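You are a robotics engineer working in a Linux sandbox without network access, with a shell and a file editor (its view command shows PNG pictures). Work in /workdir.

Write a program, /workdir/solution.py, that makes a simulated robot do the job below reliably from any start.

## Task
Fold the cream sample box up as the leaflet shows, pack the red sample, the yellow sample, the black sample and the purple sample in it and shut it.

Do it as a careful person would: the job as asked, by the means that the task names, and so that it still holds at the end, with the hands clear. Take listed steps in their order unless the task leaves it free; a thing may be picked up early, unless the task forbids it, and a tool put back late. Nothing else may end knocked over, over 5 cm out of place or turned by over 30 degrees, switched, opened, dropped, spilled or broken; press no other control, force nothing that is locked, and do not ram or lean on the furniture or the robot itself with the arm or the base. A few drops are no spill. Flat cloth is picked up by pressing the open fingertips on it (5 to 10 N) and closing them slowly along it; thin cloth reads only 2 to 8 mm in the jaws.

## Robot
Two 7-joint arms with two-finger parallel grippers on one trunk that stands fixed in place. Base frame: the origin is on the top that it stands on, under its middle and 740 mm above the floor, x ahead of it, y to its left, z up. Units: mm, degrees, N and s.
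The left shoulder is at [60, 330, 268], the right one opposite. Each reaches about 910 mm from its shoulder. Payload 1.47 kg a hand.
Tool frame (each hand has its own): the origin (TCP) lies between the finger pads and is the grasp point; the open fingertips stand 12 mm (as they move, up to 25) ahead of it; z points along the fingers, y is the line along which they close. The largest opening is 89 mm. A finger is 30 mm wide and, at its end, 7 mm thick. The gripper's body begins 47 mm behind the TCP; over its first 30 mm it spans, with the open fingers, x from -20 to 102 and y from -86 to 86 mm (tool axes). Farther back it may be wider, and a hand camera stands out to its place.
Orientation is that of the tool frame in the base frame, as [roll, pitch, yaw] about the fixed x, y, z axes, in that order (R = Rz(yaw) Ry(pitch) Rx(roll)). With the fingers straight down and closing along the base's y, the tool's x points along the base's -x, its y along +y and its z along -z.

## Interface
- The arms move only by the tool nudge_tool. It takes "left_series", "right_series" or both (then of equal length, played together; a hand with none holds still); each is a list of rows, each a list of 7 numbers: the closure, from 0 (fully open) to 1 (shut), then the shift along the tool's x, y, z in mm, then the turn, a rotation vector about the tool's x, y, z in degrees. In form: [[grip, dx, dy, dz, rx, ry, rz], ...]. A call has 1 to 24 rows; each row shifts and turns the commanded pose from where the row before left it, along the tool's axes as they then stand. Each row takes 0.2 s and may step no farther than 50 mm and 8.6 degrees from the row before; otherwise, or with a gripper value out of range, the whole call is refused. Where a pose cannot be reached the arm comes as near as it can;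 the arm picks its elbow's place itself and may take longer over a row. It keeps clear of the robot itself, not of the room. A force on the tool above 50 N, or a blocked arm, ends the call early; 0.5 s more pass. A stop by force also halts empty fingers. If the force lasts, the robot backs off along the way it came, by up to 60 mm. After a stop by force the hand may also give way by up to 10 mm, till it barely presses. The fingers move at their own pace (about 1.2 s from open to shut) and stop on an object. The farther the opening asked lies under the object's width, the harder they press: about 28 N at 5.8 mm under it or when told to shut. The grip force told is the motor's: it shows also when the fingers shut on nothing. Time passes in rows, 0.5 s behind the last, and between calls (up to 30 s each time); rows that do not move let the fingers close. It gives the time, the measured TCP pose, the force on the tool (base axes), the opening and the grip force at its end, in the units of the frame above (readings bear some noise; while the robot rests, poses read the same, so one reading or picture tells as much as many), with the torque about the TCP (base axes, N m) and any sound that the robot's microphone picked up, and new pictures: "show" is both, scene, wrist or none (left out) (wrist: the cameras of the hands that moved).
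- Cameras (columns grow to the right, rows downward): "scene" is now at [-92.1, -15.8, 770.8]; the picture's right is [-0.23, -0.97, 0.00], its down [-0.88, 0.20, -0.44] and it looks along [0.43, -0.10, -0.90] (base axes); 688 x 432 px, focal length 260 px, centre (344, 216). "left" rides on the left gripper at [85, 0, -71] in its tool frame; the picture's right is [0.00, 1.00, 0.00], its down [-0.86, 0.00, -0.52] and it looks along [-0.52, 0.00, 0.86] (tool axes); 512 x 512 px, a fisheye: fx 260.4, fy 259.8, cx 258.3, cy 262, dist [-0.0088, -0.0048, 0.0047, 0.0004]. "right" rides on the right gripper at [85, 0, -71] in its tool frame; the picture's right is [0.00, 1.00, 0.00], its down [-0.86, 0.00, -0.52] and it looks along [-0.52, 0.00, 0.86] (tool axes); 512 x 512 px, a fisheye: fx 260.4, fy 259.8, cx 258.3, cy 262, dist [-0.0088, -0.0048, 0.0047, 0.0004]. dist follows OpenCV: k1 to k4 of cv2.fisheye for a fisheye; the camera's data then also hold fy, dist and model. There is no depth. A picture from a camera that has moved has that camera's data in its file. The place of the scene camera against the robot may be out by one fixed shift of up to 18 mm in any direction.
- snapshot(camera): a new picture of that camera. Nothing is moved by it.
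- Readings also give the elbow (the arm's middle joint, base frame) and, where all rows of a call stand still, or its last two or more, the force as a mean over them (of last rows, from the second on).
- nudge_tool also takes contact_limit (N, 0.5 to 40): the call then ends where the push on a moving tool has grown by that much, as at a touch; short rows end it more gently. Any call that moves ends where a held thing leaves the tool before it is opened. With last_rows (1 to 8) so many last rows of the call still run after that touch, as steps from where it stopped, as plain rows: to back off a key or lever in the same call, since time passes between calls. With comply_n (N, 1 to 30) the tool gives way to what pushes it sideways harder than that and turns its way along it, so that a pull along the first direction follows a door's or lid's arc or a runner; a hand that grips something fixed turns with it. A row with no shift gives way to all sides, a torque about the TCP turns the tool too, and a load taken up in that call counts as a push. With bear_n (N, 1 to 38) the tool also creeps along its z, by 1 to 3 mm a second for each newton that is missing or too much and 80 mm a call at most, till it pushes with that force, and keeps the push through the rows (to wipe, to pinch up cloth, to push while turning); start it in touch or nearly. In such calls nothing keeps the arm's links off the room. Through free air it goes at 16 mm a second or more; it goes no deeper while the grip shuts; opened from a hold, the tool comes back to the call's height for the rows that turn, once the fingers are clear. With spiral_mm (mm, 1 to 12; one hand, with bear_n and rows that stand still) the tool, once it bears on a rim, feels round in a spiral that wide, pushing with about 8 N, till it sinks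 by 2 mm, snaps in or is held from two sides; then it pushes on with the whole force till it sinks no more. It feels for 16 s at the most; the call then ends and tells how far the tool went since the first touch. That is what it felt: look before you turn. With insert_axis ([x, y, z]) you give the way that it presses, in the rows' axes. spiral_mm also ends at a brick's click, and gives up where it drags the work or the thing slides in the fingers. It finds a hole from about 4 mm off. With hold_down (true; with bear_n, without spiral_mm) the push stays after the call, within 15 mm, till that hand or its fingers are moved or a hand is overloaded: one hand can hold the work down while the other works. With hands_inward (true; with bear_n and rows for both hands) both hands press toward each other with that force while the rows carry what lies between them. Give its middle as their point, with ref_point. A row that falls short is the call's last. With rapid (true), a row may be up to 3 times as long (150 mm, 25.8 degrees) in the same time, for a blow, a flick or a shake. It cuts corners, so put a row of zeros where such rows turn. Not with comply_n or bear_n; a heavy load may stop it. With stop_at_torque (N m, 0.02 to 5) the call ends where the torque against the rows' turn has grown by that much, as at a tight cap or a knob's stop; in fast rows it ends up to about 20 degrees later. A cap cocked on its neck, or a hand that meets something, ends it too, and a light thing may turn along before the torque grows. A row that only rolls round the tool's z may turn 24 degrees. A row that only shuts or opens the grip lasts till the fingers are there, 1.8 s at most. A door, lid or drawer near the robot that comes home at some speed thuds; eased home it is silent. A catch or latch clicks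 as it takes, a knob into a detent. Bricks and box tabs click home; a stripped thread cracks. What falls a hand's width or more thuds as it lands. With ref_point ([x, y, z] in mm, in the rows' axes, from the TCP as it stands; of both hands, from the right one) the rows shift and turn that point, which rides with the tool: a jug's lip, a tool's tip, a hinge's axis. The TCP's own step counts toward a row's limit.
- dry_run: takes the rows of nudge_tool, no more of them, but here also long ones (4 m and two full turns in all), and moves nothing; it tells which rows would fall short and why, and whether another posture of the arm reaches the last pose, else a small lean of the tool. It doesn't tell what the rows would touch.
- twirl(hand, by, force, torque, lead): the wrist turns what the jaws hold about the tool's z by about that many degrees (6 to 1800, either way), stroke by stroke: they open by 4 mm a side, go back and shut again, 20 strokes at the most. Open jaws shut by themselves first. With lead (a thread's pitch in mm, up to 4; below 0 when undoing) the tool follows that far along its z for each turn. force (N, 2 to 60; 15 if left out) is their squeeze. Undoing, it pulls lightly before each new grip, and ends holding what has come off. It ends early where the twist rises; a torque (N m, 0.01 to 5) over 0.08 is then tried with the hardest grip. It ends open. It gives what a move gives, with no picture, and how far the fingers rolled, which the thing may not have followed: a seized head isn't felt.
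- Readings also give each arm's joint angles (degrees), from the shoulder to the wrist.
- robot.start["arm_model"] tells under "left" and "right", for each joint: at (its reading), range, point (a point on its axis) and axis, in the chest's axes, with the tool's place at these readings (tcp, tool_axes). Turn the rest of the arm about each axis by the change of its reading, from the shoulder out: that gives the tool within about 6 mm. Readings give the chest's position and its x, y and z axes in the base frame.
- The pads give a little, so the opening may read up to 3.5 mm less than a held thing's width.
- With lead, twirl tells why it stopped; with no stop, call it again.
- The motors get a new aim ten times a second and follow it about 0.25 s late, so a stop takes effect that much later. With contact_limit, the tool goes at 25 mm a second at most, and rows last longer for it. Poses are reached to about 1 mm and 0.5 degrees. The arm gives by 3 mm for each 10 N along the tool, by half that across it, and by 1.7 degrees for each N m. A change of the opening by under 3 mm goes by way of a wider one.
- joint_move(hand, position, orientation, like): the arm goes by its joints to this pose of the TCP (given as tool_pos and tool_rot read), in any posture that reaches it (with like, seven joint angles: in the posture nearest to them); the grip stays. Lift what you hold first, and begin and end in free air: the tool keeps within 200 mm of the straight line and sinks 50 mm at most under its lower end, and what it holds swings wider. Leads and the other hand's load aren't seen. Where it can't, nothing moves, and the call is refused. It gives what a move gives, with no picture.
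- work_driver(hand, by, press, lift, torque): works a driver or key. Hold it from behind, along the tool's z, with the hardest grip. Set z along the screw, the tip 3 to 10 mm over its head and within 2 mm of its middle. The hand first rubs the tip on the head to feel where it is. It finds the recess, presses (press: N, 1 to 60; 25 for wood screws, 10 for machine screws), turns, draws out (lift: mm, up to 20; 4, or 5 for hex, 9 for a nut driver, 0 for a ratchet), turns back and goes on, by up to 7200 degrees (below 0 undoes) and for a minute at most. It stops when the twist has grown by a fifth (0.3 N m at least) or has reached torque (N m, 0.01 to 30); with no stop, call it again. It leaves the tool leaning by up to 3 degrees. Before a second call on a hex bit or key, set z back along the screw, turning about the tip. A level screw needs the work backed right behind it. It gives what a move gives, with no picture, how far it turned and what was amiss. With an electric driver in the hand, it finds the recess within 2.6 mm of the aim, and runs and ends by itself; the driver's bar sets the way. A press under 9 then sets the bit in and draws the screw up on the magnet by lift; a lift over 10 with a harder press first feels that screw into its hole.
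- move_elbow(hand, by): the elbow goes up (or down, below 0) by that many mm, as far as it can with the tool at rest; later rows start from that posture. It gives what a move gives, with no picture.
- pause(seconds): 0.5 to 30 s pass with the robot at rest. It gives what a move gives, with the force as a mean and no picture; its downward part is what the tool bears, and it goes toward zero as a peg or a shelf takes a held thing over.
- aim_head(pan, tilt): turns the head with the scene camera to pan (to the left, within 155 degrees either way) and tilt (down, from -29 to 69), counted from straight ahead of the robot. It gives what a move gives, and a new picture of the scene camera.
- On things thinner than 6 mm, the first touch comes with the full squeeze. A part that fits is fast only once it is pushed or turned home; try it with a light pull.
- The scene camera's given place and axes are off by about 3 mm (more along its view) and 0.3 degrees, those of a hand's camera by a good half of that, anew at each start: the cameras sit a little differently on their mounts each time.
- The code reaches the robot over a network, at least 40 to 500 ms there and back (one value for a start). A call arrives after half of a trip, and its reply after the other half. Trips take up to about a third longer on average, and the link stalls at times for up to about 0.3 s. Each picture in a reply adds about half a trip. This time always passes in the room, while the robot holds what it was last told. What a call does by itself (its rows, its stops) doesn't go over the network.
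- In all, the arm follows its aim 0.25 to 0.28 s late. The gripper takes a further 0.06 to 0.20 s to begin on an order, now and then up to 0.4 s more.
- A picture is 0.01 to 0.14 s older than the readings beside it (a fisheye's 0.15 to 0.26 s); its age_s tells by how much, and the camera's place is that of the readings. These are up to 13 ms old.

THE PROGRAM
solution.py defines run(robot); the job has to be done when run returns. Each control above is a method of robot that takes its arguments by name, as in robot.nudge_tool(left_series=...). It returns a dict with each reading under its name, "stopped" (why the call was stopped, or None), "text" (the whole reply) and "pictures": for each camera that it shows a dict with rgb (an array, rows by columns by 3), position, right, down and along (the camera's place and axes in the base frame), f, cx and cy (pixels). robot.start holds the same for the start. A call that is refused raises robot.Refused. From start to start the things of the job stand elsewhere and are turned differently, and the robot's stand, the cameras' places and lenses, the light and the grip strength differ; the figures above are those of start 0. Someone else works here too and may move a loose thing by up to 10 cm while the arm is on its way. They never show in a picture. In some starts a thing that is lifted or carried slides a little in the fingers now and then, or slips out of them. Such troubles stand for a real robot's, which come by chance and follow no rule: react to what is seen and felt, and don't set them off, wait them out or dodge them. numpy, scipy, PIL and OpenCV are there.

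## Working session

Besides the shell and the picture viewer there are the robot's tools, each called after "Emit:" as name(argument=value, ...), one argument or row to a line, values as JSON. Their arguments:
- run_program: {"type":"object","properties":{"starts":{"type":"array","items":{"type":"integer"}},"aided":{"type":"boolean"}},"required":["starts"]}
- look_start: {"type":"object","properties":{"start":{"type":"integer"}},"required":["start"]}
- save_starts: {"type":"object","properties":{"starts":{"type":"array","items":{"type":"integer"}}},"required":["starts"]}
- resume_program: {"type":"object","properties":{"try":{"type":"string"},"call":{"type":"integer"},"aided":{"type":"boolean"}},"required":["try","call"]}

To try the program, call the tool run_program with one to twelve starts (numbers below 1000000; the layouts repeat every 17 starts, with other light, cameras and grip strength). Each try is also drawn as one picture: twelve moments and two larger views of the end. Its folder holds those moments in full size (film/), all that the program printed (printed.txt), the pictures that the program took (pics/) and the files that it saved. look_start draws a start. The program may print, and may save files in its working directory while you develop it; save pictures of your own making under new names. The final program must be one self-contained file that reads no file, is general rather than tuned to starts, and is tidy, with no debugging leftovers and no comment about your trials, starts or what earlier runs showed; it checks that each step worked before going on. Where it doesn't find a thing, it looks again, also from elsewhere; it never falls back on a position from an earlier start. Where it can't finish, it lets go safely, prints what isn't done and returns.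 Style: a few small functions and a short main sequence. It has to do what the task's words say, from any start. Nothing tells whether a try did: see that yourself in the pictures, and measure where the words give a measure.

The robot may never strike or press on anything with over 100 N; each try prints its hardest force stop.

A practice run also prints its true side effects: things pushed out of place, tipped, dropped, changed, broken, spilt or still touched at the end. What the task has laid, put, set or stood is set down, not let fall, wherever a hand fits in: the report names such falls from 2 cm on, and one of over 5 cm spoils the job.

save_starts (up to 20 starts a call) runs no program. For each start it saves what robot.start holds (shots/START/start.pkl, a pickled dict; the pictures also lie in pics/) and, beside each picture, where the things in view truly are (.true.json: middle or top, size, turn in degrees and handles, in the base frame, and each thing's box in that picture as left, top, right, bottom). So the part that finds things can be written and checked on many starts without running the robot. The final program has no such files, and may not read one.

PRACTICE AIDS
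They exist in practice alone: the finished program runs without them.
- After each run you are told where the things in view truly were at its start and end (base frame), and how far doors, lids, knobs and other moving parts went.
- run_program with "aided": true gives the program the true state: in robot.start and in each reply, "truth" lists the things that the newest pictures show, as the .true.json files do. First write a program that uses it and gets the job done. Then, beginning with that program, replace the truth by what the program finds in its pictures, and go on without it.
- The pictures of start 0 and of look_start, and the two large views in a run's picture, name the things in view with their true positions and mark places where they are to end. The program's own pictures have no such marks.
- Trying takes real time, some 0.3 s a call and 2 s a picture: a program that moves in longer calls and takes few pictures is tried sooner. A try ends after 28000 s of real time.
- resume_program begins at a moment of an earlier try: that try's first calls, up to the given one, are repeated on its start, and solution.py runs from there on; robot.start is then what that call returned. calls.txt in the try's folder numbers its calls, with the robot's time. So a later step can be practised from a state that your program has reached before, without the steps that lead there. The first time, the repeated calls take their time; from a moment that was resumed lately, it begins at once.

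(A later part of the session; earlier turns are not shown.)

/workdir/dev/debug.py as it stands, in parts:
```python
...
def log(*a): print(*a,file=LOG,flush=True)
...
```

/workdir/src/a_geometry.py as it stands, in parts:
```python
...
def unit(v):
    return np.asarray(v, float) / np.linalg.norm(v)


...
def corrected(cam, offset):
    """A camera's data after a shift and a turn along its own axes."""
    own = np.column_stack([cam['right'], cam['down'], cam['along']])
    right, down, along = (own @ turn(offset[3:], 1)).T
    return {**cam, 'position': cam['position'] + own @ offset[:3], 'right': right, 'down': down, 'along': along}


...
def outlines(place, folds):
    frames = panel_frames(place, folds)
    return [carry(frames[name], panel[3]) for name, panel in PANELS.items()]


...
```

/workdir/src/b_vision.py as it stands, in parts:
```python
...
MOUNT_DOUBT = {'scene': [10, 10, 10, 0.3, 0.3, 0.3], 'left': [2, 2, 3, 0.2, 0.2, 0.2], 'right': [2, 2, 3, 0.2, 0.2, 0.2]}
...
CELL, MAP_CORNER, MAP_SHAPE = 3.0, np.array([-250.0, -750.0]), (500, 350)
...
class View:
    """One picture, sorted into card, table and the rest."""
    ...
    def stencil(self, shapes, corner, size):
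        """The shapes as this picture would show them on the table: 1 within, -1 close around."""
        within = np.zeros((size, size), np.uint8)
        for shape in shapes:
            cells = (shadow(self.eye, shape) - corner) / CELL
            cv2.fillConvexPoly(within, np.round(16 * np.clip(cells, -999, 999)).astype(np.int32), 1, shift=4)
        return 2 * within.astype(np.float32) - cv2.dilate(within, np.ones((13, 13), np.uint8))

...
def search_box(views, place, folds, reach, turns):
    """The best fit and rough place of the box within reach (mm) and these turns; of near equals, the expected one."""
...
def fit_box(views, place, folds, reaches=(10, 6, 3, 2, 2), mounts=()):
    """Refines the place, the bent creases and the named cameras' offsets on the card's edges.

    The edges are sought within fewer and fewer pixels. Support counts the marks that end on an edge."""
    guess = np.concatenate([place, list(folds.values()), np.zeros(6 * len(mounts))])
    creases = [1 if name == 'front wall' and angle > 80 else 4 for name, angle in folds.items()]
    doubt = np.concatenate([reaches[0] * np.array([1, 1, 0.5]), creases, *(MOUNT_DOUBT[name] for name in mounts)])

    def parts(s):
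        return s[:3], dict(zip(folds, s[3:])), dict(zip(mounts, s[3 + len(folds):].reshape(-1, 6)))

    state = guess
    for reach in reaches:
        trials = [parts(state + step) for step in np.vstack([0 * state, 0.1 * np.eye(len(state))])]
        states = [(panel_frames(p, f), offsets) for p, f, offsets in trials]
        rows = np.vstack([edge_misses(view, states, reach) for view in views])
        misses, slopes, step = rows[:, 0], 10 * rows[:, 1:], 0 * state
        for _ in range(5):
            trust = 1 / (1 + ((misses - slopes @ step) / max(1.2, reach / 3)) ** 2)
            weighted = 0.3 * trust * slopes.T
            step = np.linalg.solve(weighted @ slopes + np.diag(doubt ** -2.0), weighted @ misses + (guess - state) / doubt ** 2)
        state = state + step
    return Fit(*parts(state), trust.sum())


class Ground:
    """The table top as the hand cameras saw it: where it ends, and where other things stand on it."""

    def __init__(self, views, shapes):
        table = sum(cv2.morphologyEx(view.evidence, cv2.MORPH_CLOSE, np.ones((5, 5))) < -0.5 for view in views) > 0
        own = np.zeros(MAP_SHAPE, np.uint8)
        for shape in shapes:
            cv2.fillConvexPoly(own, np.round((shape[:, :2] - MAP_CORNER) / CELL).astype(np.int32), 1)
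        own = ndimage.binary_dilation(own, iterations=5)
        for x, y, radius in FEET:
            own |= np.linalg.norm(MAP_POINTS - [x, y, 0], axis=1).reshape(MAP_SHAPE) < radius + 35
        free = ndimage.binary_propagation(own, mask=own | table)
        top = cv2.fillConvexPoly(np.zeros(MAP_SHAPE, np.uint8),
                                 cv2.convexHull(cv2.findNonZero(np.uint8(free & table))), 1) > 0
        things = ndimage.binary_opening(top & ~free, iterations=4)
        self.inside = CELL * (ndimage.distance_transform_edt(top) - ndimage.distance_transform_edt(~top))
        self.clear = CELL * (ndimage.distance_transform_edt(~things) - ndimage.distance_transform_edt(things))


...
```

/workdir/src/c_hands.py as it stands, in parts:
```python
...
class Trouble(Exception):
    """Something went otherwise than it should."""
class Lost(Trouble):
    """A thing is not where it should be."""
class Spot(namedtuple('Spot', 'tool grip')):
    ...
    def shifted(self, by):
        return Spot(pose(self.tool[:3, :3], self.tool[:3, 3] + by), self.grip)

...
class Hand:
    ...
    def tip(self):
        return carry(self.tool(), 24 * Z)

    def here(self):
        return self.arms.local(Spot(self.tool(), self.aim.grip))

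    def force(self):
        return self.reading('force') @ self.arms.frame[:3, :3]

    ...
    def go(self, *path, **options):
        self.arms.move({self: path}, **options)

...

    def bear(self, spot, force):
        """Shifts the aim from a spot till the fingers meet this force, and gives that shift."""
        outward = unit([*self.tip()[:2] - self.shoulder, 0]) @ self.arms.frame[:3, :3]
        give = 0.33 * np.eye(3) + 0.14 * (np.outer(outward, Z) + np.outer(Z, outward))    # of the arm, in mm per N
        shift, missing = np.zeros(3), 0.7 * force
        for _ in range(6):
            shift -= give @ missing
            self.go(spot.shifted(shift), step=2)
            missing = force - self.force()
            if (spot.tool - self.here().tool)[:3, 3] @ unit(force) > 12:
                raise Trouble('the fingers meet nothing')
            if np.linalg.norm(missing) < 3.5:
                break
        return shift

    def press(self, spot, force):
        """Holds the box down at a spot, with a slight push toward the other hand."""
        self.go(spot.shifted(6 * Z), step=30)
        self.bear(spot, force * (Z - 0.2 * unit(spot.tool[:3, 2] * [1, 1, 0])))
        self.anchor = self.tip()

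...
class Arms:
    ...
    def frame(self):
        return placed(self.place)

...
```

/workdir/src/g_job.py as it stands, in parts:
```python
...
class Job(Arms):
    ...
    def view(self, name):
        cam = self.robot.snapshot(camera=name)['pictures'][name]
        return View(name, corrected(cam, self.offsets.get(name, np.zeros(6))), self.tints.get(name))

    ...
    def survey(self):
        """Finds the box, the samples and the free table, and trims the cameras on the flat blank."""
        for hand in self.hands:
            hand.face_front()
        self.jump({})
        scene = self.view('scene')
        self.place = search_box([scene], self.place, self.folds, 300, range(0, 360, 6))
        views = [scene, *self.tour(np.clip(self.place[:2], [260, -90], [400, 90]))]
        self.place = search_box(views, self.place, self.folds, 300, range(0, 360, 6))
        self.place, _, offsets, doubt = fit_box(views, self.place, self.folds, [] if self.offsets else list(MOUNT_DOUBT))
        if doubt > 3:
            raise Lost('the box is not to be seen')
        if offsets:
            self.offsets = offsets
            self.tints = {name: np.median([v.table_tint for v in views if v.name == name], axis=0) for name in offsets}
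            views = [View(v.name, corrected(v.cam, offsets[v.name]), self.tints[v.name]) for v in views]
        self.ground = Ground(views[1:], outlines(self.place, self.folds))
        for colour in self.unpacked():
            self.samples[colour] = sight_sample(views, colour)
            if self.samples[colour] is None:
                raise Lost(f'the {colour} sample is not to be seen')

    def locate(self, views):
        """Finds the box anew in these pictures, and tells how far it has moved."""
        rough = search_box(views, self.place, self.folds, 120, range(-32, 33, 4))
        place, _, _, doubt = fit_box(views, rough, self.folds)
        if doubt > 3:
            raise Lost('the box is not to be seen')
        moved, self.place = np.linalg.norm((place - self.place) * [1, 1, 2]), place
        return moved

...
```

```bash
cd /workdir; python3 - <<'E'
import sys;sys.path.insert(0,'dev');from ed import *
sub(B,"class Ground:",'''def is_box(views, fit):
    """Whether a fit has edges to rest on, and more table than card close around it."""
    shapes = outlines(fit.place, fit.folds)
    around = [view.evidence[view.stencil(shapes, MAP_CORNER, MAP_SHAPE[0])[:, :MAP_SHAPE[1]] < 0] for view in views]
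    return fit.support > 20 and (np.hstack(around) > 0.5).sum() < 0.65 * (np.hstack(around) < -0.5).sum()


class Ground:''')
sub(G,'''        self.place, _, offsets, doubt = fit_box(views, self.place, self.folds, [] if self.offsets else list(MOUNT_DOUBT))
        if doubt > 3:
            raise Lost('the box is not to be seen')
        if offsets:
            self.offsets = offsets
            self.tints = {name: np.median([v.table_tint for v in views if v.name == name], axis=0) for name in offsets}
            views = [View(v.name, corrected(v.cam, offsets[v.name]), self.tints[v.name]) for v in views]
''','''        fit = fit_box(views, self.place, self.folds, mounts=[] if self.offsets else list(MOUNT_DOUBT))
        if not is_box(views, fit):
            raise Lost('the box is not to be seen')
        self.place = fit.place
        if fit.offsets:
            self.offsets = fit.offsets
            self.tints = {name: np.median([v.table_tint for v in views if v.name == name], axis=0) for name in fit.offsets}
            views = [View(v.name, corrected(v.cam, fit.offsets[v.name]), self.tints[v.name]) for v in views]
''','''        """Finds the box anew in these pictures, and tells how far it has moved."""
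        rough = search_box(views, self.place, self.folds, 120, range(-32, 33, 4))
        place, _, _, doubt = fit_box(views, rough, self.folds)
        if doubt > 3:
            raise Lost('the box is not to be seen')
        moved, self.place = np.linalg.norm((place - self.place) * [1, 1, 2]), place
''','''        """Finds the box anew in these pictures, and tells how far it has moved. A single one needs good grounds."""
        near = fit_box(views, self.place, self.folds, reaches=(3, 3, 2, 2))
        far = fit_box(views, search_box(views, self.place, self.folds, 120, range(-32, 33, 4)), self.folds)
        fit = far if far.support > near.support * (1.05 if len(views) > 1 else 1.6) else near
        if not is_box(views, fit):
            raise Lost('the box is not to be seen')
        moved, self.place = np.linalg.norm((fit.place - self.place) * [1, 1, 2]), fit.place
''')
sub(B,"doubt = np.concatenate([reaches[0] * np.array([1, 1, 0.5]), creases,","doubt = np.concatenate([reaches[0] ** 1.5 * np.array([1, 1, 0.4]), creases,")
# bear
cut(C,"    def bear(self","    def press(self",'''    def bear(self, spot, force):
        """Shifts the aim from a spot till the fingers meet this force, and gives that shift."""
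        outward = unit([*self.tip()[:2] - self.shoulder, 0]) @ self.arms.frame[:3, :3]
        shift, missing, sink = np.zeros(3), force, 0.12
        for _ in range(7):
            give = np.diag([0.33, 0.33, sink]) + 0.14 * np.outer(Z, outward) + 0.4 * sink * np.outer(outward, Z)    # mm per N
            shift -= give @ missing
            self.go(spot.shifted(shift), step=2)
            missing, past = force - self.force(), (spot.tool - self.here().tool)[:3, 3]
            if past @ unit(force) > 12:
                raise Trouble('the fingers meet nothing')
            if np.linalg.norm(missing) < 3.5:
                break
            sink = np.clip(-(past + shift)[2] / max(self.force()[2], 8), 0.1, 0.4)
        return shift

''')
E
dev/lg 082_start0 'front wall' 1; dev/lg 082_start7 'front wall' 1; dev/lg 082_start14 'front wall' 1
```

```text
===== BEGIN front wall r23 [294.1 -53.7 622.7]
#146 joint_move {'hand': 'left', l tip[0.5 43.6 112.7] e[-85.8 44.2 2.1] F[0.5 0.6 -0.3] g24.3/0.0 T Lbe=-22 Lfe=88 Ls=78 Rbe=-25 Rfe=89 Rs=88 [293.2 -53. -96.9]
#147 {'l': 1} t=249.9 l tip[0.4 43.9 112.7] e[0.4 -0.1 -0. ] F[0.9 0.2 0.4] g0.0/22.8 T 
#148 joint_move {'hand': 'right', r tip[0.5 -145.3 110.5] e[-252.4 -344.9 -189.6] F[0.2 0.5 1. ] g0.0/21.4 T 
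#149 {'r': 1} t=253.6 r tip[0.2 -144.3 110.2] e[0.2 0.1 -0.5] F[-0.1 0.3 0.5] g48.4/0.1 T  LOOK ['l', 'r'] moved 1.1 err [0.1 -0. -0.4] | Lbe=-20 Lfe=90 Ls=88 Rbe=-20 Rfe=90 Rs=88
#152 {'l': 4} t=255.5 l tip[0.4 43.9 14.3] e[0.4 -0.1 -0.8] F[0.7 -0.4 -0.8] g0.0/23.2 T [293.2 -53. -97. ]
#153 {'l': 7} t=257.5 l tip[-0.6 42.2 8.5] e[1.4 1.4 6.1] F[-1.8 -1.5 12.2] g0.0/21.8 T 
#154 {'l': 4} t=258.9 l tip[-0.6 42.2 8.2] e[3.7 5.2 11.9] F[-0.7 0.7 22.2] g0.0/21.5 T 
#155 {'l': 2} t=259.9 l tip[-0.6 42.2 8. ] e[4.5 7.4 14.2] F[-1.2 1.3 26.7] g0.0/22.2 T 
#156 {'l': 1} t=260.7 l tip[-0.6 42.1 8. ] e[5. 8.8 15.2] F[0. 3.6 25.4] g0.0/21.8 T  LOOK ['r'] moved 1.2 err [-0.5 -0.9 -0.1] | Lbe=-20 Lfe=90 Ls=88 Rbe=-20 Rfe=90 Rs=88
#158 {'r': 6} t=262.8 l tip[0.2 42.9 8. ] e[5. 8.8 15.2] F[-0.1 3.1 24.2] g0.0/21.8 r tip[0.6 -144.8 15.3] e[0.6 -0.3 1. ] F[-1. 0.5 -0.3] g48.4/0.0 T [293.2 -53. -96.9]
#159 {'r': 3} t=264.0 l tip[0.2 42.9 8. ] e[5. 8.8 15.2] F[-0.6 2.7 25.9] g0.0/22.6 r tip[0.1 -144.4 1. ] e[0.1 0. 1.3] F[-0.2 0.8 0.1] g48.4/0.1 T 
#160 {'r': 3} t=265.2 l tip[0.2 42.9 8. ] e[5. 8.8 15.2] F[-0.5 4.3 24.9] g0.0/21.1 r tip[-1.2 -135.5 0.3] e[-1.2 -1.1 0.7] F[0.1 -3.8 5. ] g49.5/2.8 T 
#161 {'r': 3} t=266.4 l tip[0.3 43.3 8. ] e[5.2 9.1 15.2] F[1.3 4.7 25.3] g0.0/22.4 r tip[-0.1 -134. 6.2] e[-0.1 -3.6 -0.6] F[-2.1 -11.9 1.8] g50.2/5.4 T fw=2 iw=4 wt=4 [293.6 -53. -96.9]
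#162 {'r': 3} t=267.7 l tip[0.3 43.5 8. ] e[5.2 9.7 15.1] F[-0.3 4.7 25.7] g0.0/21.8 r tip[0.1 -127.1 23.3] e[0.1 -4.4 0.5] F[0.2 -14.2 4.1] g51.3/8.1 T iw=16 wt=16 [294. -53.2 -96.6]
#163 {'r': 3} t=269.4 l tip[0.2 43.2 7.9] e[5.1 10. 15. ] F[0.9 4.5 24.1] g0.0/22.4 r tip[-0.3 -110.1 40.2] e[-0.3 -2.9 1.9] F[3.3 -8.5 9.4] g50.2/4.8 T iw=56 wt=10 [294.4 -53. -96.9]
#164 {'r': 3} t=270.6 l tip[0.2 42.9 7.9] e[5.2 10. 15. ] F[0.4 5.1 24.5] g0.0/22.2 r tip[0.1 -140.8 32.9] e[0.1 0.7 0.4] F[0.3 0.3 0.8] g48.6/0.1 T Rs=87 iw=25 wt=2
#165 {'r': 3} t=271.8 l tip[0.2 42.9 7.9] e[5.2 10. 15. ] F[1. 4.9 23.8] g0.0/21.8 r tip[-0.3 -142.9 3.6] e[-0.3 0.6 0.1] F[0.4 0.2 0.2] g48.6/0.2 T [294.2 -53. -96.9]
#166 {'r': 7} t=273.8 l tip[0.1 42.8 7.9] e[5.1 9.9 15. ] F[0.2 4.7 24.7] g0.0/21.4 r tip[-0. -124.2 19.7] e[-0. -0.8 0.2] F[1. -2.4 0.1] g48.7/0.7 T fw=3 iw=32 wt=5
#167 {'r': 4} t=275.2 l tip[0.2 42.9 7.9] e[5.1 9.9 15. ] F[-0.3 4.7 25.5] g0.0/22.0 r tip[-0.8 -98.8 31. ] e[-0.8 -0.9 2. ] F[1.9 -3.8 0.6] g49.2/2.4 T fw=5 iw=61 wt=13
#168 {'r': 4} t=276.6 l tip[0.2 42.9 7.9] e[5.1 9.9 15. ] F[1.2 5.2 25. ] g0.0/22.2 r tip[-1.7 -117.6 25. ] e[-1.7 -0.1 1.5] F[-0.3 -2.5 0.8] g3.1/25.4 T fw=3 iw=73
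#169 {'r': 12} t=279.5 l tip[0.5 42.5 7.9] e[5.3 9.5 15.1] F[1.2 4.7 24.7] g0.0/22.0 r tip[-1.1 -62.2 72.2] e[-1.1 -2. 0.3] F[-3.3 -3.8 -1. ] g3.1/24.6 T Lfe=90 Rfe=90 fw=89 iw=14 [294. -53.8 -96.6]
#170 pause {'seconds': 2} t=282.1 l tip[0.4 43. 7.8] e[5.5 9.5 15. ] F[1.3 4. 24.6] g0.0/22.3 r tip[-1.1 -61.6 72.1] e[-0.9 -1.8 0.2] F[-3.5 -2.6 -1.4] g3.1/25.0 T fw=90 iw=13 [294. -53.8 -96.5]
#171 {'r': 7} t=284.1 l tip[0.2 42.9 7.8] e[5.5 9.5 15. ] F[0.5 5.1 23.5] g0.0/21.7 r tip[0.5 -91.8 118.8] e[0.5 -0.4 1.3] F[0.1 0.4 -0.7] g48.2/0.0 T Rfe=89 fw=48 iw=31 wt=2 [293.8 -53.8 -96.4]
#172 {'r': 6} t=285.9 l tip[0.2 42.8 7.8] e[5.5 9.4 15. ] F[1.5 4. 25.3] g0.0/22.5 r tip[-0.3 -140.6 66.6] e[-0.3 -0.1 1.1] F[0.8 0.6 -0.3] g48.2/0.1 T Lfe=88 [293.6 -53.8 -96.4]
#173 {'r': 16} t=289.7 l tip[0.1 42.8 7.8] e[5.4 9.3 15. ] F[1. 4.9 24.3] g0.0/21.7 r tip[-0.6 -47.7 49. ] e[-0.6 -0.4 1.8] F[1.2 -1.4 3.8] g44.6/0.2 T Lfe=92 Rfe=90 fw=91 iw=74 wt=13
#174 {'r': 5} t=291.3 l tip[-0.2 42.2 8. ] e[5.1 8.5 15.2] F[0.2 3.2 24.9] g0.0/21.9 r tip[-2. -50.7 42.1] e[-2. 5.2 9.6] F[5.8 8.7 21.4] g34.4/23.6 T Lfe=90 Ls=80 fw=90 iw=100 wt=7 [293. -53. -96.7]
#175 {'r': 4} t=293.7 l tip[0.4 40.2 8. ] e[5.2 5.7 15.1] F[-1.3 -1.5 27.7] g0.0/21.9 r tip[-2.8 -58.9 40.8] e[-2.8 6.6 8.6] F[5.2 8.9 17.6] g22.6/24.0 T Ls=82 iw=113 wt=11 [290. -52.2 -97.3]
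#176 {'r': 8} t=295.9 l tip[8.8 39.7 8.1] e[13.9 2.5 15.2] F[13. -1.2 22.7] g0.0/22.1 r tip[41.6 -59.3 39.7] e[-18.4 3.7 13.1] F[-22.3 -2.4 16.1] g23.2/28.4 T Ls=84 iw=121 wt=15 [284.6 -80. -83.8]
#177 {'r': 6} t=297.5 stopped in row 6 (right hand): the force on the tool passed its limit at 52 N (the readings are from after t r tip[33.7 -55.7 38.8] e[-26.3 7.3 33.3] F[2. 0. 4.1] g14.8/8.9 T Ls=86 iw=126 wt=19 [286. -93. -96.]
#178 {'r': 1} t=299.5 r tip[34.1 -56.9 39.5] e[-0.1 0. 0.7] F[-1.1 0.4 2.5] g35.2/0.5 T Lfe=89 Rfe=89 fw=84 iw=111 wt=12
#179 {'l': 5, 'r': 5} t=301.1 l tip[-0.9 41.7 111.1] e[-1.2 -1.3 -1.5] F[-1.5 0.4 -0.6] g0.0/23.0 r tip[34.6 -55.8 108.1] e[0.9 0.4 -2.5] F[0.4 -0.1 0.9] g35.2/0.0 T Lfe=88 fw=52 iw=71 wt=8 [295. -94.8 -95.5] LOOK ['l', 'r'] moved 35.7 err [0.2 -0.8 -0.3] | Lbe=-20 Lfe=90 Ls=88 Rbe=-20 Rfe=90 Rs=88 fw=58 iw=55 wt=40
===== #133 r23 fw=58/52 wt=40/8 iw=55/71
===== Setback: stopped in row 6 (right hand): the force on the tool passed its limit at 52 N (the readings are from after the
#182 {'l': 1, 'r': 1} t=302.5 l tip[-34.4 28.3 127.7] e[-0.8 -1.4 -1.6] F[-0.2 -0.1 0.3] g0.0/22.7 r tip[0.9 -67.1 125.7] e[1. 1.4 -1.6] F[-0.7 0.1 -0.1] g35.2/0.2 T 

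===== BEGIN front wall l43 [389.2 36.7 268.9]
#134 joint_move {'hand': 'right', r tip[0.3 44. 112.7] e[-44. 15.5 1.7] F[-0.6 0.2 -0.1] g0.2/16.3 T Lbe=-29 Lfe=90 Ls=89 Rbe=-27 Rfe=88 Rs=79 [388.6 35.6 -91.1]
#135 joint_move {'hand': 'left', l tip[0.3 -144.5 110.9] e[107.8 -120.5 -0.2] F[-0.8 0.8 0.3] g0.1/16.4 T 
#136 {'l': 1} t=256.4 l tip[0.2 -144.1 110.9] e[0.2 0.3 0.2] F[-0.3 -0.4 0.3] g48.3/0.1 T  LOOK ['r', 'l'] moved 1.3 err [-0.5 -0.6 0. ] | Lbe=-20 Lfe=90 Ls=88 Rbe=-20 Rfe=90 Rs=88
#139 {'r': 4} t=259.0 r tip[0.3 43.5 14.4] e[0.3 -0.5 -0.7] F[-0.7 -0.2 0.1] g0.2/16.6 T 
#140 {'r': 7} t=261.3 r tip[0.9 42. 8.5] e[-1. 1.2 6.2] F[1.2 -3. 12.7] g0.2/14.2 T [388.9 35.6 -91.3]
#141 {'r': 4} t=262.9 r tip[0.9 42. 8.2] e[-2.9 5.5 11.9] F[1.3 0.7 20.7] g0.2/14.7 T 
#142 {'r': 2} t=264.1 r tip[0.9 42. 8.1] e[-4.1 7.8 14.8] F[0.5 3. 24. ] g0.2/14.1 T 
#143 {'r': 2} t=265.3 r tip[0.8 42. 7.8] e[-4.8 9.1 16.1] F[-0.2 4. 24.9] g0.2/14.3 T [388.6 35.6 -91.1] LOOK ['l'] moved 0.9 err [0.2 -0.6 -0.3] | Lbe=-20 Lfe=90 Ls=88 Rbe=-20 Rfe=90 Rs=88
#145 {'l': 6} t=267.9 l tip[-0.8 -144.9 14.2] e[-0.8 -0.5 -0.1] F[-0.2 -0.2 -0.1] g48.3/0.1 r tip[-0. 41.9 7.8] e[-4.8 9. 16.1] F[-0.8 4.2 24.9] g0.2/13.9 T 
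#146 {'l': 3} t=269.2 l tip[-0.3 -144.4 0.9] e[-0.3 0. 1.2] F[-1.2 0.6 4.2] g48.7/0.0 r tip[-0. 42. 7.8] e[-4.8 9. 16.1] F[0.1 3.1 24. ] g0.2/14.3 T 
#147 {'l': 3} t=270.7 l tip[0.7 -135.4 0.3] e[0.7 -1. 0.7] F[0.9 -4.1 6.2] g49.9/3.0 r tip[-0. 42. 7.8] e[-4.8 9. 16.1] F[-1. 4.5 23.3] g0.2/14.4 T [388.4 35.6 -91.1]
#148 {'l': 3} t=272.1 l tip[-0.3 -134.6 5.6] e[-0.3 -4.1 -1.2] F[1.4 -8. 0.8] g50.4/4.6 r tip[-0.1 42.2 7.8] e[-4.9 9.2 16.1] F[-0.6 3.9 24.9] g0.2/14.2 T fw=2 iw=3 wt=4 [388.8 35.8 -91.5]
#149 {'l': 3} t=274.0 l tip[-0.6 -128.9 21.3] e[-0.6 -6.2 -1.5] F[-0.9 -12.4 2.2] g51.9/6.9 r tip[-0.1 42.5 7.8] e[-4.9 9.7 16.1] F[-0.5 4.8 23.9] g0.2/14.3 T fw=3 iw=12 wt=12 [389.2 36.2 -91.5]
#150 {'l': 3} t=275.4 l tip[0. -112.4 39.5] e[0. -5.2 1.2] F[-5.1 -11.5 12.5] g52.4/7.8 r tip[0.1 42.2 7.9] e[-4.8 9.9 16.2] F[-0.9 4.4 23.1] g0.2/14.2 T iw=44 wt=16 [389.4 36. -91.7]
#151 {'l': 3} t=276.7 l tip[-0.1 -141.7 33.4] e[-0.1 -0.2 0.9] F[-0.2 0.9 0.2] g48.9/0.1 r tip[0.1 42. 7.9] e[-4.7 9.9 16.2] F[0.5 5.3 24.5] g0.2/14.2 T iw=17 wt=4 [389.4 36. -91.5]
#152 {'l': 3} t=278.2 l tip[0.7 -143.3 3.9] e[0.7 0.1 0.4] F[-0.1 -0.2 0.3] g48.9/0.0 r tip[-0. 41.9 7.9] e[-4.7 9.8 16.2] F[-0.5 3.7 24.2] g0.2/13.9 T 
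#153 {'l': 7} t=280.4 l tip[-0.5 -125.2 19.8] e[-0.5 -1.7 0.3] F[-0.8 -3.4 -0.2] g49.5/1.8 r tip[-0. 42. 7.9] e[-4.7 9.8 16.2] F[0.5 4.9 24.1] g0.2/13.5 T fw=2 iw=28 wt=9
#154 {'l': 4} t=282.1 l tip[-0.7 -99.7 29.2] e[-0.7 -1.7 0.2] F[-0.5 -4.1 1.4] g50.1/2.0 r tip[-0. 42. 7.9] e[-4.7 9.8 16.2] F[-0.7 4.2 23.4] g0.2/14.2 T fw=9 iw=48 wt=18
#155 {'l': 4} t=283.6 l tip[0.2 -117.1 24.8] e[0.2 0.4 1.3] F[-0.2 2.7 -0.3] g3.3/17.0 r tip[-0. 41.9 7.9] e[-4.7 9.7 16.2] F[0.5 4.7 24.3] g0.2/14.2 T fw=8 iw=62 [389.2 35.8 -91.5]
#156 {'l': 12} t=286.9 l tip[-0.2 -63.7 71. ] e[-0.2 -3.4 -0.8] F[1.6 -2.8 -1. ] g3.3/17.2 r tip[-0.1 41.7 8.2] e[-4.8 9.3 16.5] F[0.6 3.8 27.6] g0.2/13.6 T Rfe=89 Rs=84 bw=2 fw=87 iw=11 wt=3 [388.6 36.2 -91.7]
#157 pause {'seconds': 2} t=289.7 l tip[-0.1 -63.2 71. ] e[-0.2 -3.3 -0.8] F[2.2 -3.3 -2.3] g3.3/17.2 r tip[-0.1 42. 8.2] e[-4.9 9.3 16.5] F[0.4 3. 26.7] g0.2/14.4 T 
#158 {'l': 7} t=291.9 l tip[0.5 -91.9 118. ] e[0.5 -0.4 0.5] F[0.5 0.3 0.3] g48.8/0.1 r tip[-0. 41.8 8.1] e[-4.9 9.1 16.4] F[1.2 3.2 27.5] g0.2/14.3 T fw=46 iw=27 wt=7
#159 {'l': 6} t=293.9 l tip[-0.1 -142.1 66.4] e[-0.1 -1.6 0.9] F[0.3 0.3 -0.4] g48.8/0.1 r tip[-0. 42. 8.1] e[-4.9 9.1 16.4] F[0. 3.7 25.8] g0.2/14.3 T Rfe=88
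#160 {'l': 16} t=298.4 l tip[0.4 -47.5 48.7] e[0.4 -0.2 1.4] F[-1.3 -1.2 2.1] g44.9/0.7 r tip[-0. 41.9 8.1] e[-4.9 9. 16.4] F[-0.4 3.1 27.1] g0.2/14.1 T Rbe=-26 Rfe=91 fw=91 iw=67 wt=19
#161 {'l': 5} t=300.2 l tip[1.2 -54.3 34.7] e[1.2 1.6 2.2] F[0.1 1.5 3.6] g28.1/2.4 r tip[-0. 42. 8.1] e[-4.9 9. 16.4] F[0.1 2.3 26. ] g0.2/14.3 T Rfe=89 fw=88 iw=111 wt=16
#162 {'l': 3} t=302.1 l tip[1.1 -60.5 35.6] e[1.1 5. 3.4] F[-0.1 9.2 3.2] g17.4/15.8 r tip[-0.3 39.9 7.7] e[-5.2 6.9 16.1] F[0.9 -0.8 27.2] g0.2/13.9 T Rfe=90 Rs=85 fw=90 iw=124 wt=20 [386.6 36.4 -91.5]
#163 {'l': 8} t=304.5 l tip[-52.4 -58.1 33.1] e[7.6 4.9 6.5] F[7.9 5.4 7.7] g17.9/7.0 r tip[-3.8 40.2 8.2] e[-8.9 5.1 16.5] F[-4.6 -0.8 26.6] g0.2/14.0 T Rs=87 iw=129 wt=21 [385. 43.6 -94.7]
#164 {'l': 6} t=306.5 l tip[-56.3 -57.9 9.6] e[3.7 5.1 4. ] F[3.7 7.6 3.9] g14.1/5.0 r tip[-0. 42. 8.2] e[-8.9 5.1 16.5] F[-4.3 -0.7 26.2] g0.2/14.0 T fw=91 iw=124 wt=50 [384.8 43.6 -94.9]
#165 {'r': 8} t=309.4 r tip[69. -60.7 66.3] e[1. -0.7 -0.4] F[0.4 0.1 -0.5] g0.2/15.9 T Rs=88 fw=90 iw=122 wt=49 [380.8 48.4 -91.3]
#166 {'l': 1} t=310.6 l tip[-60.2 -64.4 5.6] e[-0.2 -1.4 0. ] F[0.4 0. -0.1] g12.5/7.8 T fw=91 iw=123 wt=52 [381.8 48.4 -91.3]
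#167 {'r': 1} t=311.6 r tip[68.9 -60.3 58.4] e[0.9 -0.3 -0.3] F[0.5 -0.3 -0.3] g0.2/15.4 T iw=122 wt=55 [382.2 48.4 -91.3]
#168 {'r': 7} t=314.3 r tip[68.8 -61. 51.4] e[-0.1 0.9 5.2] F[4.1 -3.1 13.7] g0.2/15.7 T fw=90 iw=119 wt=60 [383. 48.6 -91.3]
#169 {'r': 4} t=316.3 stopped in row 4 (left hand): the held thing left the tool; the commanded pose is now the measured one r tip[68.9 -60.6 50.3] e[-1.1 3.8 9.6] F[0.3 -1.2 3.4] g0.2/16.3 | heard: click, click T Rs=89 iw=100 wt=80 [383.2 48.6 -91.3]
#170 {'l': 1} t=317.3 l tip[-60.6 -63.3 5.2] e[-0.6 -0.3 -0.4] F[-0.7 -1. 1.4] g10.3/1.0 r tip[68.8 -60.1 50.3] e[-0.1 0.5 0. ] F[1.1 -0.9 3.4] g0.2/16.2 T [384. 48.4 -91.3]
#171 {'r': 6} t=319.3 r tip[68.6 -59. 48.9] e[-1.4 5.4 8.2] F[2.3 0.2 18.5] g0.2/15.6 T [384.4 48.2 -91.7]
#172 {'r': 2} t=320.5 r tip[68.5 -58.9 48.6] e[-1.6 6.4 11.2] F[5.7 -1.4 24.8] g0.2/16.2 T iw=98 wt=83
#173 {'r': 2} t=321.8 r tip[68.4 -58.9 48.5] e[-2.1 7.3 12.9] F[3.1 0.3 27.2] g0.2/16.2 T iw=97 wt=84 [384.4 48.4 -91.5]
#174 {'r': 1} t=322.8 r tip[68.3 -59. 48.5] e[-1.5 7.4 13.5] F[5. 0.4 29. ] g0.2/16.4 T 
#175 {'l': 1} t=324.3 l tip[-59.9 -63.5 5.2] e[0.1 -0.5 -0.4] F[0.1 -1. 0.4] g9.9/8.5 r tip[68.1 -59.4 48.5] e[-1.7 7.1 13.5] F[5.1 1.4 28.3] g0.2/16.0 T iw=96 [384.4 48.6 -91.5]
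#176 {'r': 24} t=329.9 l tip[-59.9 -63. 5.2] e[-0.1 -0.3 -0.4] F[-2.1 -1.4 0.9] g9.9/8.6 r tip[68.1 -59.6 49.5] e[-0.5 0.6 1.7] F[1.9 0.8 4.6] g0.2/15.9 T [384.4 48.8 -91.7]
#177 {'r': 5} t=331.7 r tip[68.4 -59.8 50.3] e[0.1 -0.8 -0.1] F[0.3 0.6 0.3] g0.2/16.2 T [384.6 48.2 -91.7]
#178 {'r': 1} t=332.7 r tip[67.8 -60.9 83. ] e[-0.2 -0.9 0.4] F[0.4 -0.7 -0.1] g0.2/16.2 T [384.8 48.6 -91.3]
#179 {'l': 1} t=334.1 l tip[-59.6 -62.8 5.2] e[0.2 -0.1 -0.4] F[0.1 0.3 0.9] g32.8/0.1 T fw=89 wt=83 [384.2 48.6 -91.3]
#180 {'l': 5, 'r': 5} t=335.9 l tip[-60.6 -62.9 110.8] e[-1. -0.1 0.2] F[0.3 0.4 0.2] g32.8/0.0 r tip[67.4 -61.5 113.3] e[0.1 -0.6 0.6] F[0.7 0.4 -0.5] g0.2/16.4 T  LOOK ['r', 'l'] moved 11.4 err [-2.3 -2.9 -0.3] | Lbe=-20 Lfe=90 Ls=88 Rbe=-20 Rfe=90 Rs=88 fw=89 iw=93 wt=87
===== #133 l43 fw=89/89 wt=87/83 iw=93/96
===== t=335.9 real=488 Lbe=-29 Lfe=90 Ls=89 Rbe=-26 Rfe=90 Rs=89 fw=89 iw=96 wt=83

===== BEGIN front wall l15 [312.9 -14.5 200.4]
#123 joint_move {'hand': 'left', l tip[0.2 -144.1 110.3] e[45.7 -173.3 -0.8] F[0.4 0.1 -0.8] g0.0/20.4 T Lfe=89 Ls=85 Rbe=-30 Rfe=90 Rs=89 [313.6 -15.2 -159.6]
#124 {'l': 1} t=252.9 l tip[0.3 -144. 110.2] e[0.3 0.4 -0.5] F[0.4 0.8 -0.9] g47.8/0.1 T 
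#125 joint_move {'hand': 'right', r tip[-0.6 44.3 113. ] e[-107.1 68. 2. ] F[0.8 0.4 -0.3] g0.0/18.9 T Lbe=-13 LOOK ['r', 'l'] moved 0.7 err [0.1 -1.5 0. ] | Lbe=-20 Lfe=90 Ls=88 Rbe=-20 Rfe=90 Rs=88
#128 {'r': 4} t=258.2 r tip[2. 44.4 15.4] e[2. 0.4 0.3] F[-0.9 -0.1 -0.4] g0.0/18.4 T [313.8 -15.2 -159.8]
#129 {'r': 7} t=260.4 r tip[1.7 44.2 8.4] e[-0.7 0.3 5.5] F[3.8 -0.8 15.4] g0.0/19.0 T [314. -15.2 -159.7]
#130 {'r': 3} t=261.9 r tip[1.6 44.1 8.2] e[-3.7 1.5 9.5] F[3.6 4.4 25.6] g0.0/18.9 T [314. -14.9 -159.7]
#131 {'r': 1} t=263.0 r tip[1.7 44. 8.2] e[-5.1 1.7 10.7] F[3. 3.9 25.7] g0.0/18.9 T 
#132 {'r': 1} t=264.1 r tip[1.6 44. 8.2] e[-6.5 2.1 11.7] F[0.3 4.2 26.9] g0.0/19.1 T  LOOK ['l'] moved 2.2 err [0.7 0.8 -0. ] | Lbe=-20 Lfe=90 Ls=88 Rbe=-20 Rfe=90 Rs=88
#134 {'l': 6} t=266.8 l tip[-0.6 -145.5 16. ] e[-0.6 -1.1 1.7] F[-0.5 -0.2 0.4] g47.8/0.0 r tip[1.4 41.7 8.2] e[-6.5 2. 11.7] F[-0. 3.7 26.2] g0.0/18.9 T [313.8 -15. -159.5]
#135 {'l': 3} t=268.3 l tip[-0.6 -145.2 0.7] e[-0.6 -0.8 1. ] F[-0.4 0.8 1.9] g48.4/0.1 r tip[1.3 41.9 8.2] e[-6.5 2. 11.7] F[0.2 3.9 25.9] g0.0/19.4 T 
#136 {'l': 3} t=269.8 l tip[-0.1 -137.3 0.2] e[-0.1 -2.9 0.6] F[-0.2 -4.1 3.5] g49.0/2.4 r tip[1.3 41.9 8.2] e[-6.5 2. 11.7] F[0.4 3.9 27. ] g0.0/19.3 T [313.8 -14.8 -159.6]
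#137 {'l': 3} t=271.2 l tip[0.4 -136.1 5.2] e[0.4 -5.7 -1.7] F[-1.9 -10. 0.3] g50.4/4.6 r tip[1.4 42.1 8.2] e[-6.4 2.2 11.7] F[0.3 3.1 27. ] g0.0/19.0 T iw=3 wt=4 [313.4 -15.2 -159.2]
#138 {'l': 3} t=273.3 l tip[0.8 -130.7 20.2] e[0.8 -8. -2.6] F[1.7 -13.6 3.7] g51.3/7.5 r tip[1.3 42.3 8.2] e[-6.4 2.7 11.7] F[1. 6. 27.8] g0.0/19.2 T iw=12 wt=12 [313.6 -15.6 -159.3]
#139 {'l': 3} t=274.7 l tip[0.4 -111. 41.3] e[0.4 -3.8 3. ] F[3.8 -10.7 11.6] g50.8/5.9 r tip[1.3 42.1 8.2] e[-6.5 2.9 11.7] F[0.9 5.4 29. ] g0.0/19.3 T iw=56 wt=9 [313.8 -15.8 -159.3]
#140 {'l': 3} t=276.3 l tip[-0.1 -141.2 32.7] e[-0.1 0.3 0.2] F[0.8 -1.3 -0.3] g48.4/0.2 r tip[1.3 41.8 8.2] e[-6.5 2.8 11.7] F[0.6 6.4 28.1] g0.0/19.2 T iw=25
#141 {'l': 3} t=277.8 l tip[0.1 -143.5 3.1] e[0.1 -0.1 -0.4] F[-0.9 0.8 0.2] g48.4/0.0 r tip[1.3 41.8 8.2] e[-6.5 2.7 11.7] F[1.3 5.8 27.4] g0.0/18.7 T [313.6 -15.6 -159.3]
#142 {'l': 7} t=280.1 l tip[0.2 -124.6 20. ] e[0.2 -1.2 0.5] F[-0.3 -2.1 0.8] g48.7/1.5 r tip[1.3 41.8 8.2] e[-6.6 2.6 11.7] F[1.1 4.7 27.1] g0.0/18.8 T fw=3 iw=36 wt=5
#143 {'l': 4} t=281.8 l tip[-0.3 -99.9 29.1] e[-0.3 -1.9 0.1] F[1. -3.8 1.9] g48.7/1.5 r tip[1.3 41.9 8.2] e[-6.6 2.6 11.7] F[1. 5.2 27.1] g0.0/18.9 T fw=7 iw=60 wt=13
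#144 {'l': 4} t=283.5 l tip[-0.1 -118.4 24.1] e[-0.1 -0.9 0.6] F[-0.2 -2.3 1.9] g3.3/22.1 r tip[1.3 41.8 8.2] e[-6.6 2.5 11.7] F[0.4 5. 27.3] g0.0/18.8 T fw=5 iw=71
#145 {'l': 12} t=286.8 l tip[-0.8 -63.2 70.5] e[-0.8 -3. -1.4] F[-0.7 -3.5 -2. ] g3.3/22.0 r tip[1.4 41.8 8.2] e[-6.5 2.5 11.7] F[1.4 4.5 28.5] g0.0/19.2 T Lfe=90 fw=90 iw=13 [313.6 -15.4 -159.3]
#146 pause {'seconds': 2} t=289.7 l tip[-1. -63. 70.5] e[-0.9 -2.8 -1.4] F[-0.5 -3. -0.9] g3.3/21.8 r tip[1.2 41.8 8.2] e[-6.6 2.4 11.7] F[1.2 5.8 27.6] g0.0/19.6 T 
#147 {'l': 7} t=292.0 l tip[-0.3 -91.6 118.8] e[-0.3 -0.2 1.3] F[0.5 0.1 0.5] g48.8/0.0 r tip[1.4 41.7 8.2] e[-6.6 2.2 11.7] F[1. 5.4 27.8] g0.0/19.6 T fw=49 iw=30 wt=2 [313.4 -15.4 -159.3]
#148 {'l': 6} t=294.0 l tip[-0.1 -139.9 65.9] e[-0.1 0.5 0.4] F[0.3 0.2 0. ] g48.8/0.1 r tip[1.3 41.8 8.2] e[-6.6 2.1 11.7] F[0.8 4.9 29.1] g0.0/19.1 T [313.4 -15. -159.1]
#149 {'l': 16} t=298.2 l tip[-0.7 -47.5 48.5] e[-0.7 -0.2 1.3] F[-1.4 -1.5 2.3] g43.8/0.1 r tip[1.3 41.6 8.2] e[-6.6 1.9 11.7] F[0.6 3.7 27.5] g0.0/19.0 T Lfe=91 fw=91 iw=74 wt=14
#150 {'l': 5} t=300.6 l tip[-0.3 -55.7 34.3] e[-0.3 0.2 1.8] F[-0.9 -1.2 3.6] g28.2/3.8 r tip[1.3 41.9 8.2] e[-6.6 1.9 11.7] F[0.7 4. 27.1] g0.0/18.8 T Lfe=90 fw=88 iw=116 wt=11
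#151 {'l': 3} t=302.4 stopped in row 3 (left hand): the held thing left the tool; the commanded pose is now the measured one l tip[-0.2 -60.6 35.1] e[-0.2 5. 2.9] F[-0.6 -1. 0.8] g17.9/16.7 r tip[1.6 41. 9. ] e[-6.2 1.1 12.5] F[1.4 0.7 4.1] g0.0/19.2 T Ls=86 fw=90 iw=130 [312.8 -14. -159.5]
#152 {'r': 8} t=305.0 l tip[-0.7 -60.6 35.3] e[-0.2 -0.9 0.2] F[-1.4 -4.2 1.2] g15.9/25.0 r tip[1.1 42.1 8.3] e[-6.8 2.2 11.9] F[2.8 4.3 28.6] g0.0/18.7 T Ls=87 iw=131 wt=15 [313. -14. -159.5]
#153 {'l': 2} t=306.3 l tip[-0.7 -61.1 35.2] e[-0.4 3.6 3. ] F[-0.4 4.1 1.3] g15.7/25.0 r tip[1.2 41.9 8.3] e[-6.7 2. 11.8] F[2.7 5.1 28.5] g0.0/18.9 T iw=132 wt=17
#154 {'l': 8} t=308.8 l tip[-51.1 -60.3 27.8] e[8.9 2.7 1.2] F[15.2 3.4 7.7] g21.4/15.3 r tip[-5.3 37.1 8.4] e[-13.2 -2.8 12. ] F[-9. -4.9 20.1] g0.0/19.0 T Ls=89 iw=133 wt=24 [331.4 -2.6 -171.7]
#155 {'l': 6} t=310.9 l tip[-59.1 -60.4 12.7] e[0.9 2.6 7.1] F[4.3 -3.9 19.6] g18.0/13.4 r tip[-5.2 37.2 8.4] e[-13. -2.8 12. ] F[-10.1 -5.2 20.6] g0.0/18.9 T Rs=90 fw=91 iw=125 wt=49 [331.8 -2.2 -172.3]
#156 {'r': 8} t=313.4 l tip[-59.7 -63. 6.6] e[0.3 -0. 1. ] F[-0.7 -0.1 2.6] g13.3/3.3 r tip[67.9 -60.2 65.1] e[-0.1 -0.2 -1.6] F[-0.8 -1.2 0.1] g0.0/18.6 T fw=90 iw=122 wt=51 [345. -1.6 -159.9]
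#157 {'l': 1} t=314.6 l tip[-59.6 -63.7 6.2] e[0.4 -0.7 0.6] F[0.1 -1.2 3.1] g11.8/7.8 T fw=91 iw=123 wt=53
#158 {'r': 1} t=315.7 l tip[-59.8 -63.2 6. ] e[0.2 -0.2 0.4] F[-0.4 -1.3 2.4] g11.4/7.0 r tip[69.2 -60.4 58.1] e[1.2 -0.4 -0.5] F[0. 0.6 0.4] g0.0/18.5 T iw=122 wt=55 [345. -2.2 -159.7]
#159 {'r': 7} t=318.0 r tip[68.3 -59.2 45.6] e[-0.4 -1.3 -0.5] F[0.3 -0.3 0.4] g0.0/18.3 T iw=121 wt=56 [345. -2.4 -159.9]
#160 {'r': 5} t=319.9 r tip[69.6 -55.2 36.3] e[-0.3 -0. -0.7] F[0.8 -0.1 0.7] g0.0/18.2 T wt=57 [345. -2.6 -159.9]
#161 {'l': 1} t=321.4 l tip[-59.9 -63. 6.1] e[0.1 0. 0.5] F[-1. 1.1 -0.3] g31.5/1.2 T Lfe=89 Rs=89 fw=87 iw=109 wt=41 [342.8 5.4 -159.4]
#162 {'l': 5, 'r': 5} t=323.2 l tip[-59.3 -63.2 111. ] e[0.6 -0.3 0.4] F[-0.4 -0. 0. ] g32.7/2.5 r tip[69.6 -55.5 112.7] e[-0. -0.4 0. ] F[0.2 0.7 -0.1] g0.0/18.6 T fw=86 iw=107 wt=39 [344. 9. -159.2] LOOK ['r', 'l'] moved 78.0 err [-39. 0.5 -0.9] | Lbe=-20 Lfe=90 Ls=88 Rbe=-20 Rfe=90 Rs=88 fw=58 iw=55 wt=40
===== ERR [-39. 0.5 -0.9]
===== #122 l15 fw=58/86 wt=40/39 iw=55/107
===== Setback: the fingers meet nothing
#165 {'l': 1, 'r': 1} t=325.6 l tip[18.4 -52.3 126.6] e[0.4 -0.8 -0.7] F[1. -0.7 0.1] g32.7/2.5 r tip[147. -43.1 129.1] e[0.3 0.4 -0.3] F[-0.6 -0.2 -0.8] g0.0/18.4 T Rfe=89 [344.2 10. -158.9]
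```

```bash
cd /workdir; python3 - <<'E'
import glob,re
for f in sorted(glob.glob('runs/08[0-2]*/log.txt')):
    L=open(f).read().split('\n');cur=''
    for i,l in enumerate(L):
        if 'BEGIN' in l: cur=l[12:32]
        if "pause {'seconds': 4}" in l and ('side' in cur or 'wing' in cur or 'flap' in cur):
            rows=[re.sub(r' +',' ',re.sub(r' g\d.*','',x)) for x in L[i+1:i+3] if 'tip' in x]
            w=[r for r in rows if float(re.search(r'tip\[.*?(-?[\d.]+) ?\]',r)[1])>9]
            key={'left side':'Ls','right side':'Rs','left lid':'Lw','right lid':'Rw','lid flap':'f'}[next(k for k in('left side','right side','left lid','right lid','lid flap') if cur.startswith(k))]
            T=[re.search(r'\b'+key+r'=(\d+)',x) for x in L[i:i+14] if x.strip().startswith('T')]
            print(f[5:16],key,w or rows,[t and t[1] for t in T][:3])
E
```

```text
080_start13 Ls [' r tip[-72.2 -1.3 17.6] F[-5.5 -0.5 8.5]'] ['152', '86', '86']
080_start13 Rs [' l tip[72.2 -0.7 17.1] F[4.6 0.8 7.9]'] ['153', '87', '87']
080_start14 Ls [' r tip[-75.2 -1.4 19.7] F[-5.1 2.6 10.9]'] ['147', '85', '85']
080_start5/ Rs [' r tip[74.2 1.5 18.4] F[ 6.5 -2.7 8.1]'] ['150', '86', '86']
080_start5/ Ls [' l tip[-73.5 1.2 19.4] F[-5. -2.4 9.5]'] ['150', '85', '85']
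081_start13 Rw [' r tip[ 75.2 188.6 13.5] e[1. 0.7 1.3] F[2.7 0.1 2.2]'] ['155', '89', '89']
081_start13 Lw [' l tip[-75.5 188.1 13.1] e[-1.4 0.1 0.9] F[-1.5 -1.6 1.5]'] ['155', '90', '90']
081_start13 f [' l tip[ -0.8 245.9 25.8] e[-0.8 1.6 -0.8] F[ 0. 3.4 -0.1]'] ['102', '57', '57']
082_start0/ Rs [' r tip[71.4 -0.4 17.5] e[-0.1 -0.4 2.7] F[4. 1.5 8. ]'] ['153', '87', '87']
082_start0/ Ls [' r tip[-72. -1. 17.6] e[-0.5 -1. 2.8] F[-3.8 2.6 7.6]'] ['153', '87', '87']
082_start14 Ls [' r tip[-74.8 -1.6 19.6] e[-3.3 -1.6 4.8] F[-4.8 3.7 10.8]'] ['148', '85', '85']
082_start14 Rs [' r tip[72.6 -0.4 16. ] e[ 1. -0.3 1.2] F[6.2 1.1 7. ]'] ['155', '89', '89']
082_start7/ Ls [' l tip[-72.6 0.2 16.3] e[-1.1 0.3 1.5] F[-6.4 -1.2 6.9]'] ['155', '88', '88']
082_start7/ Rs [' r tip[74.1 0.3 17. ] e[2.5 0.4 2.2] F[ 7.2 -1.5 6.2]'] ['154', '88', '88']
```

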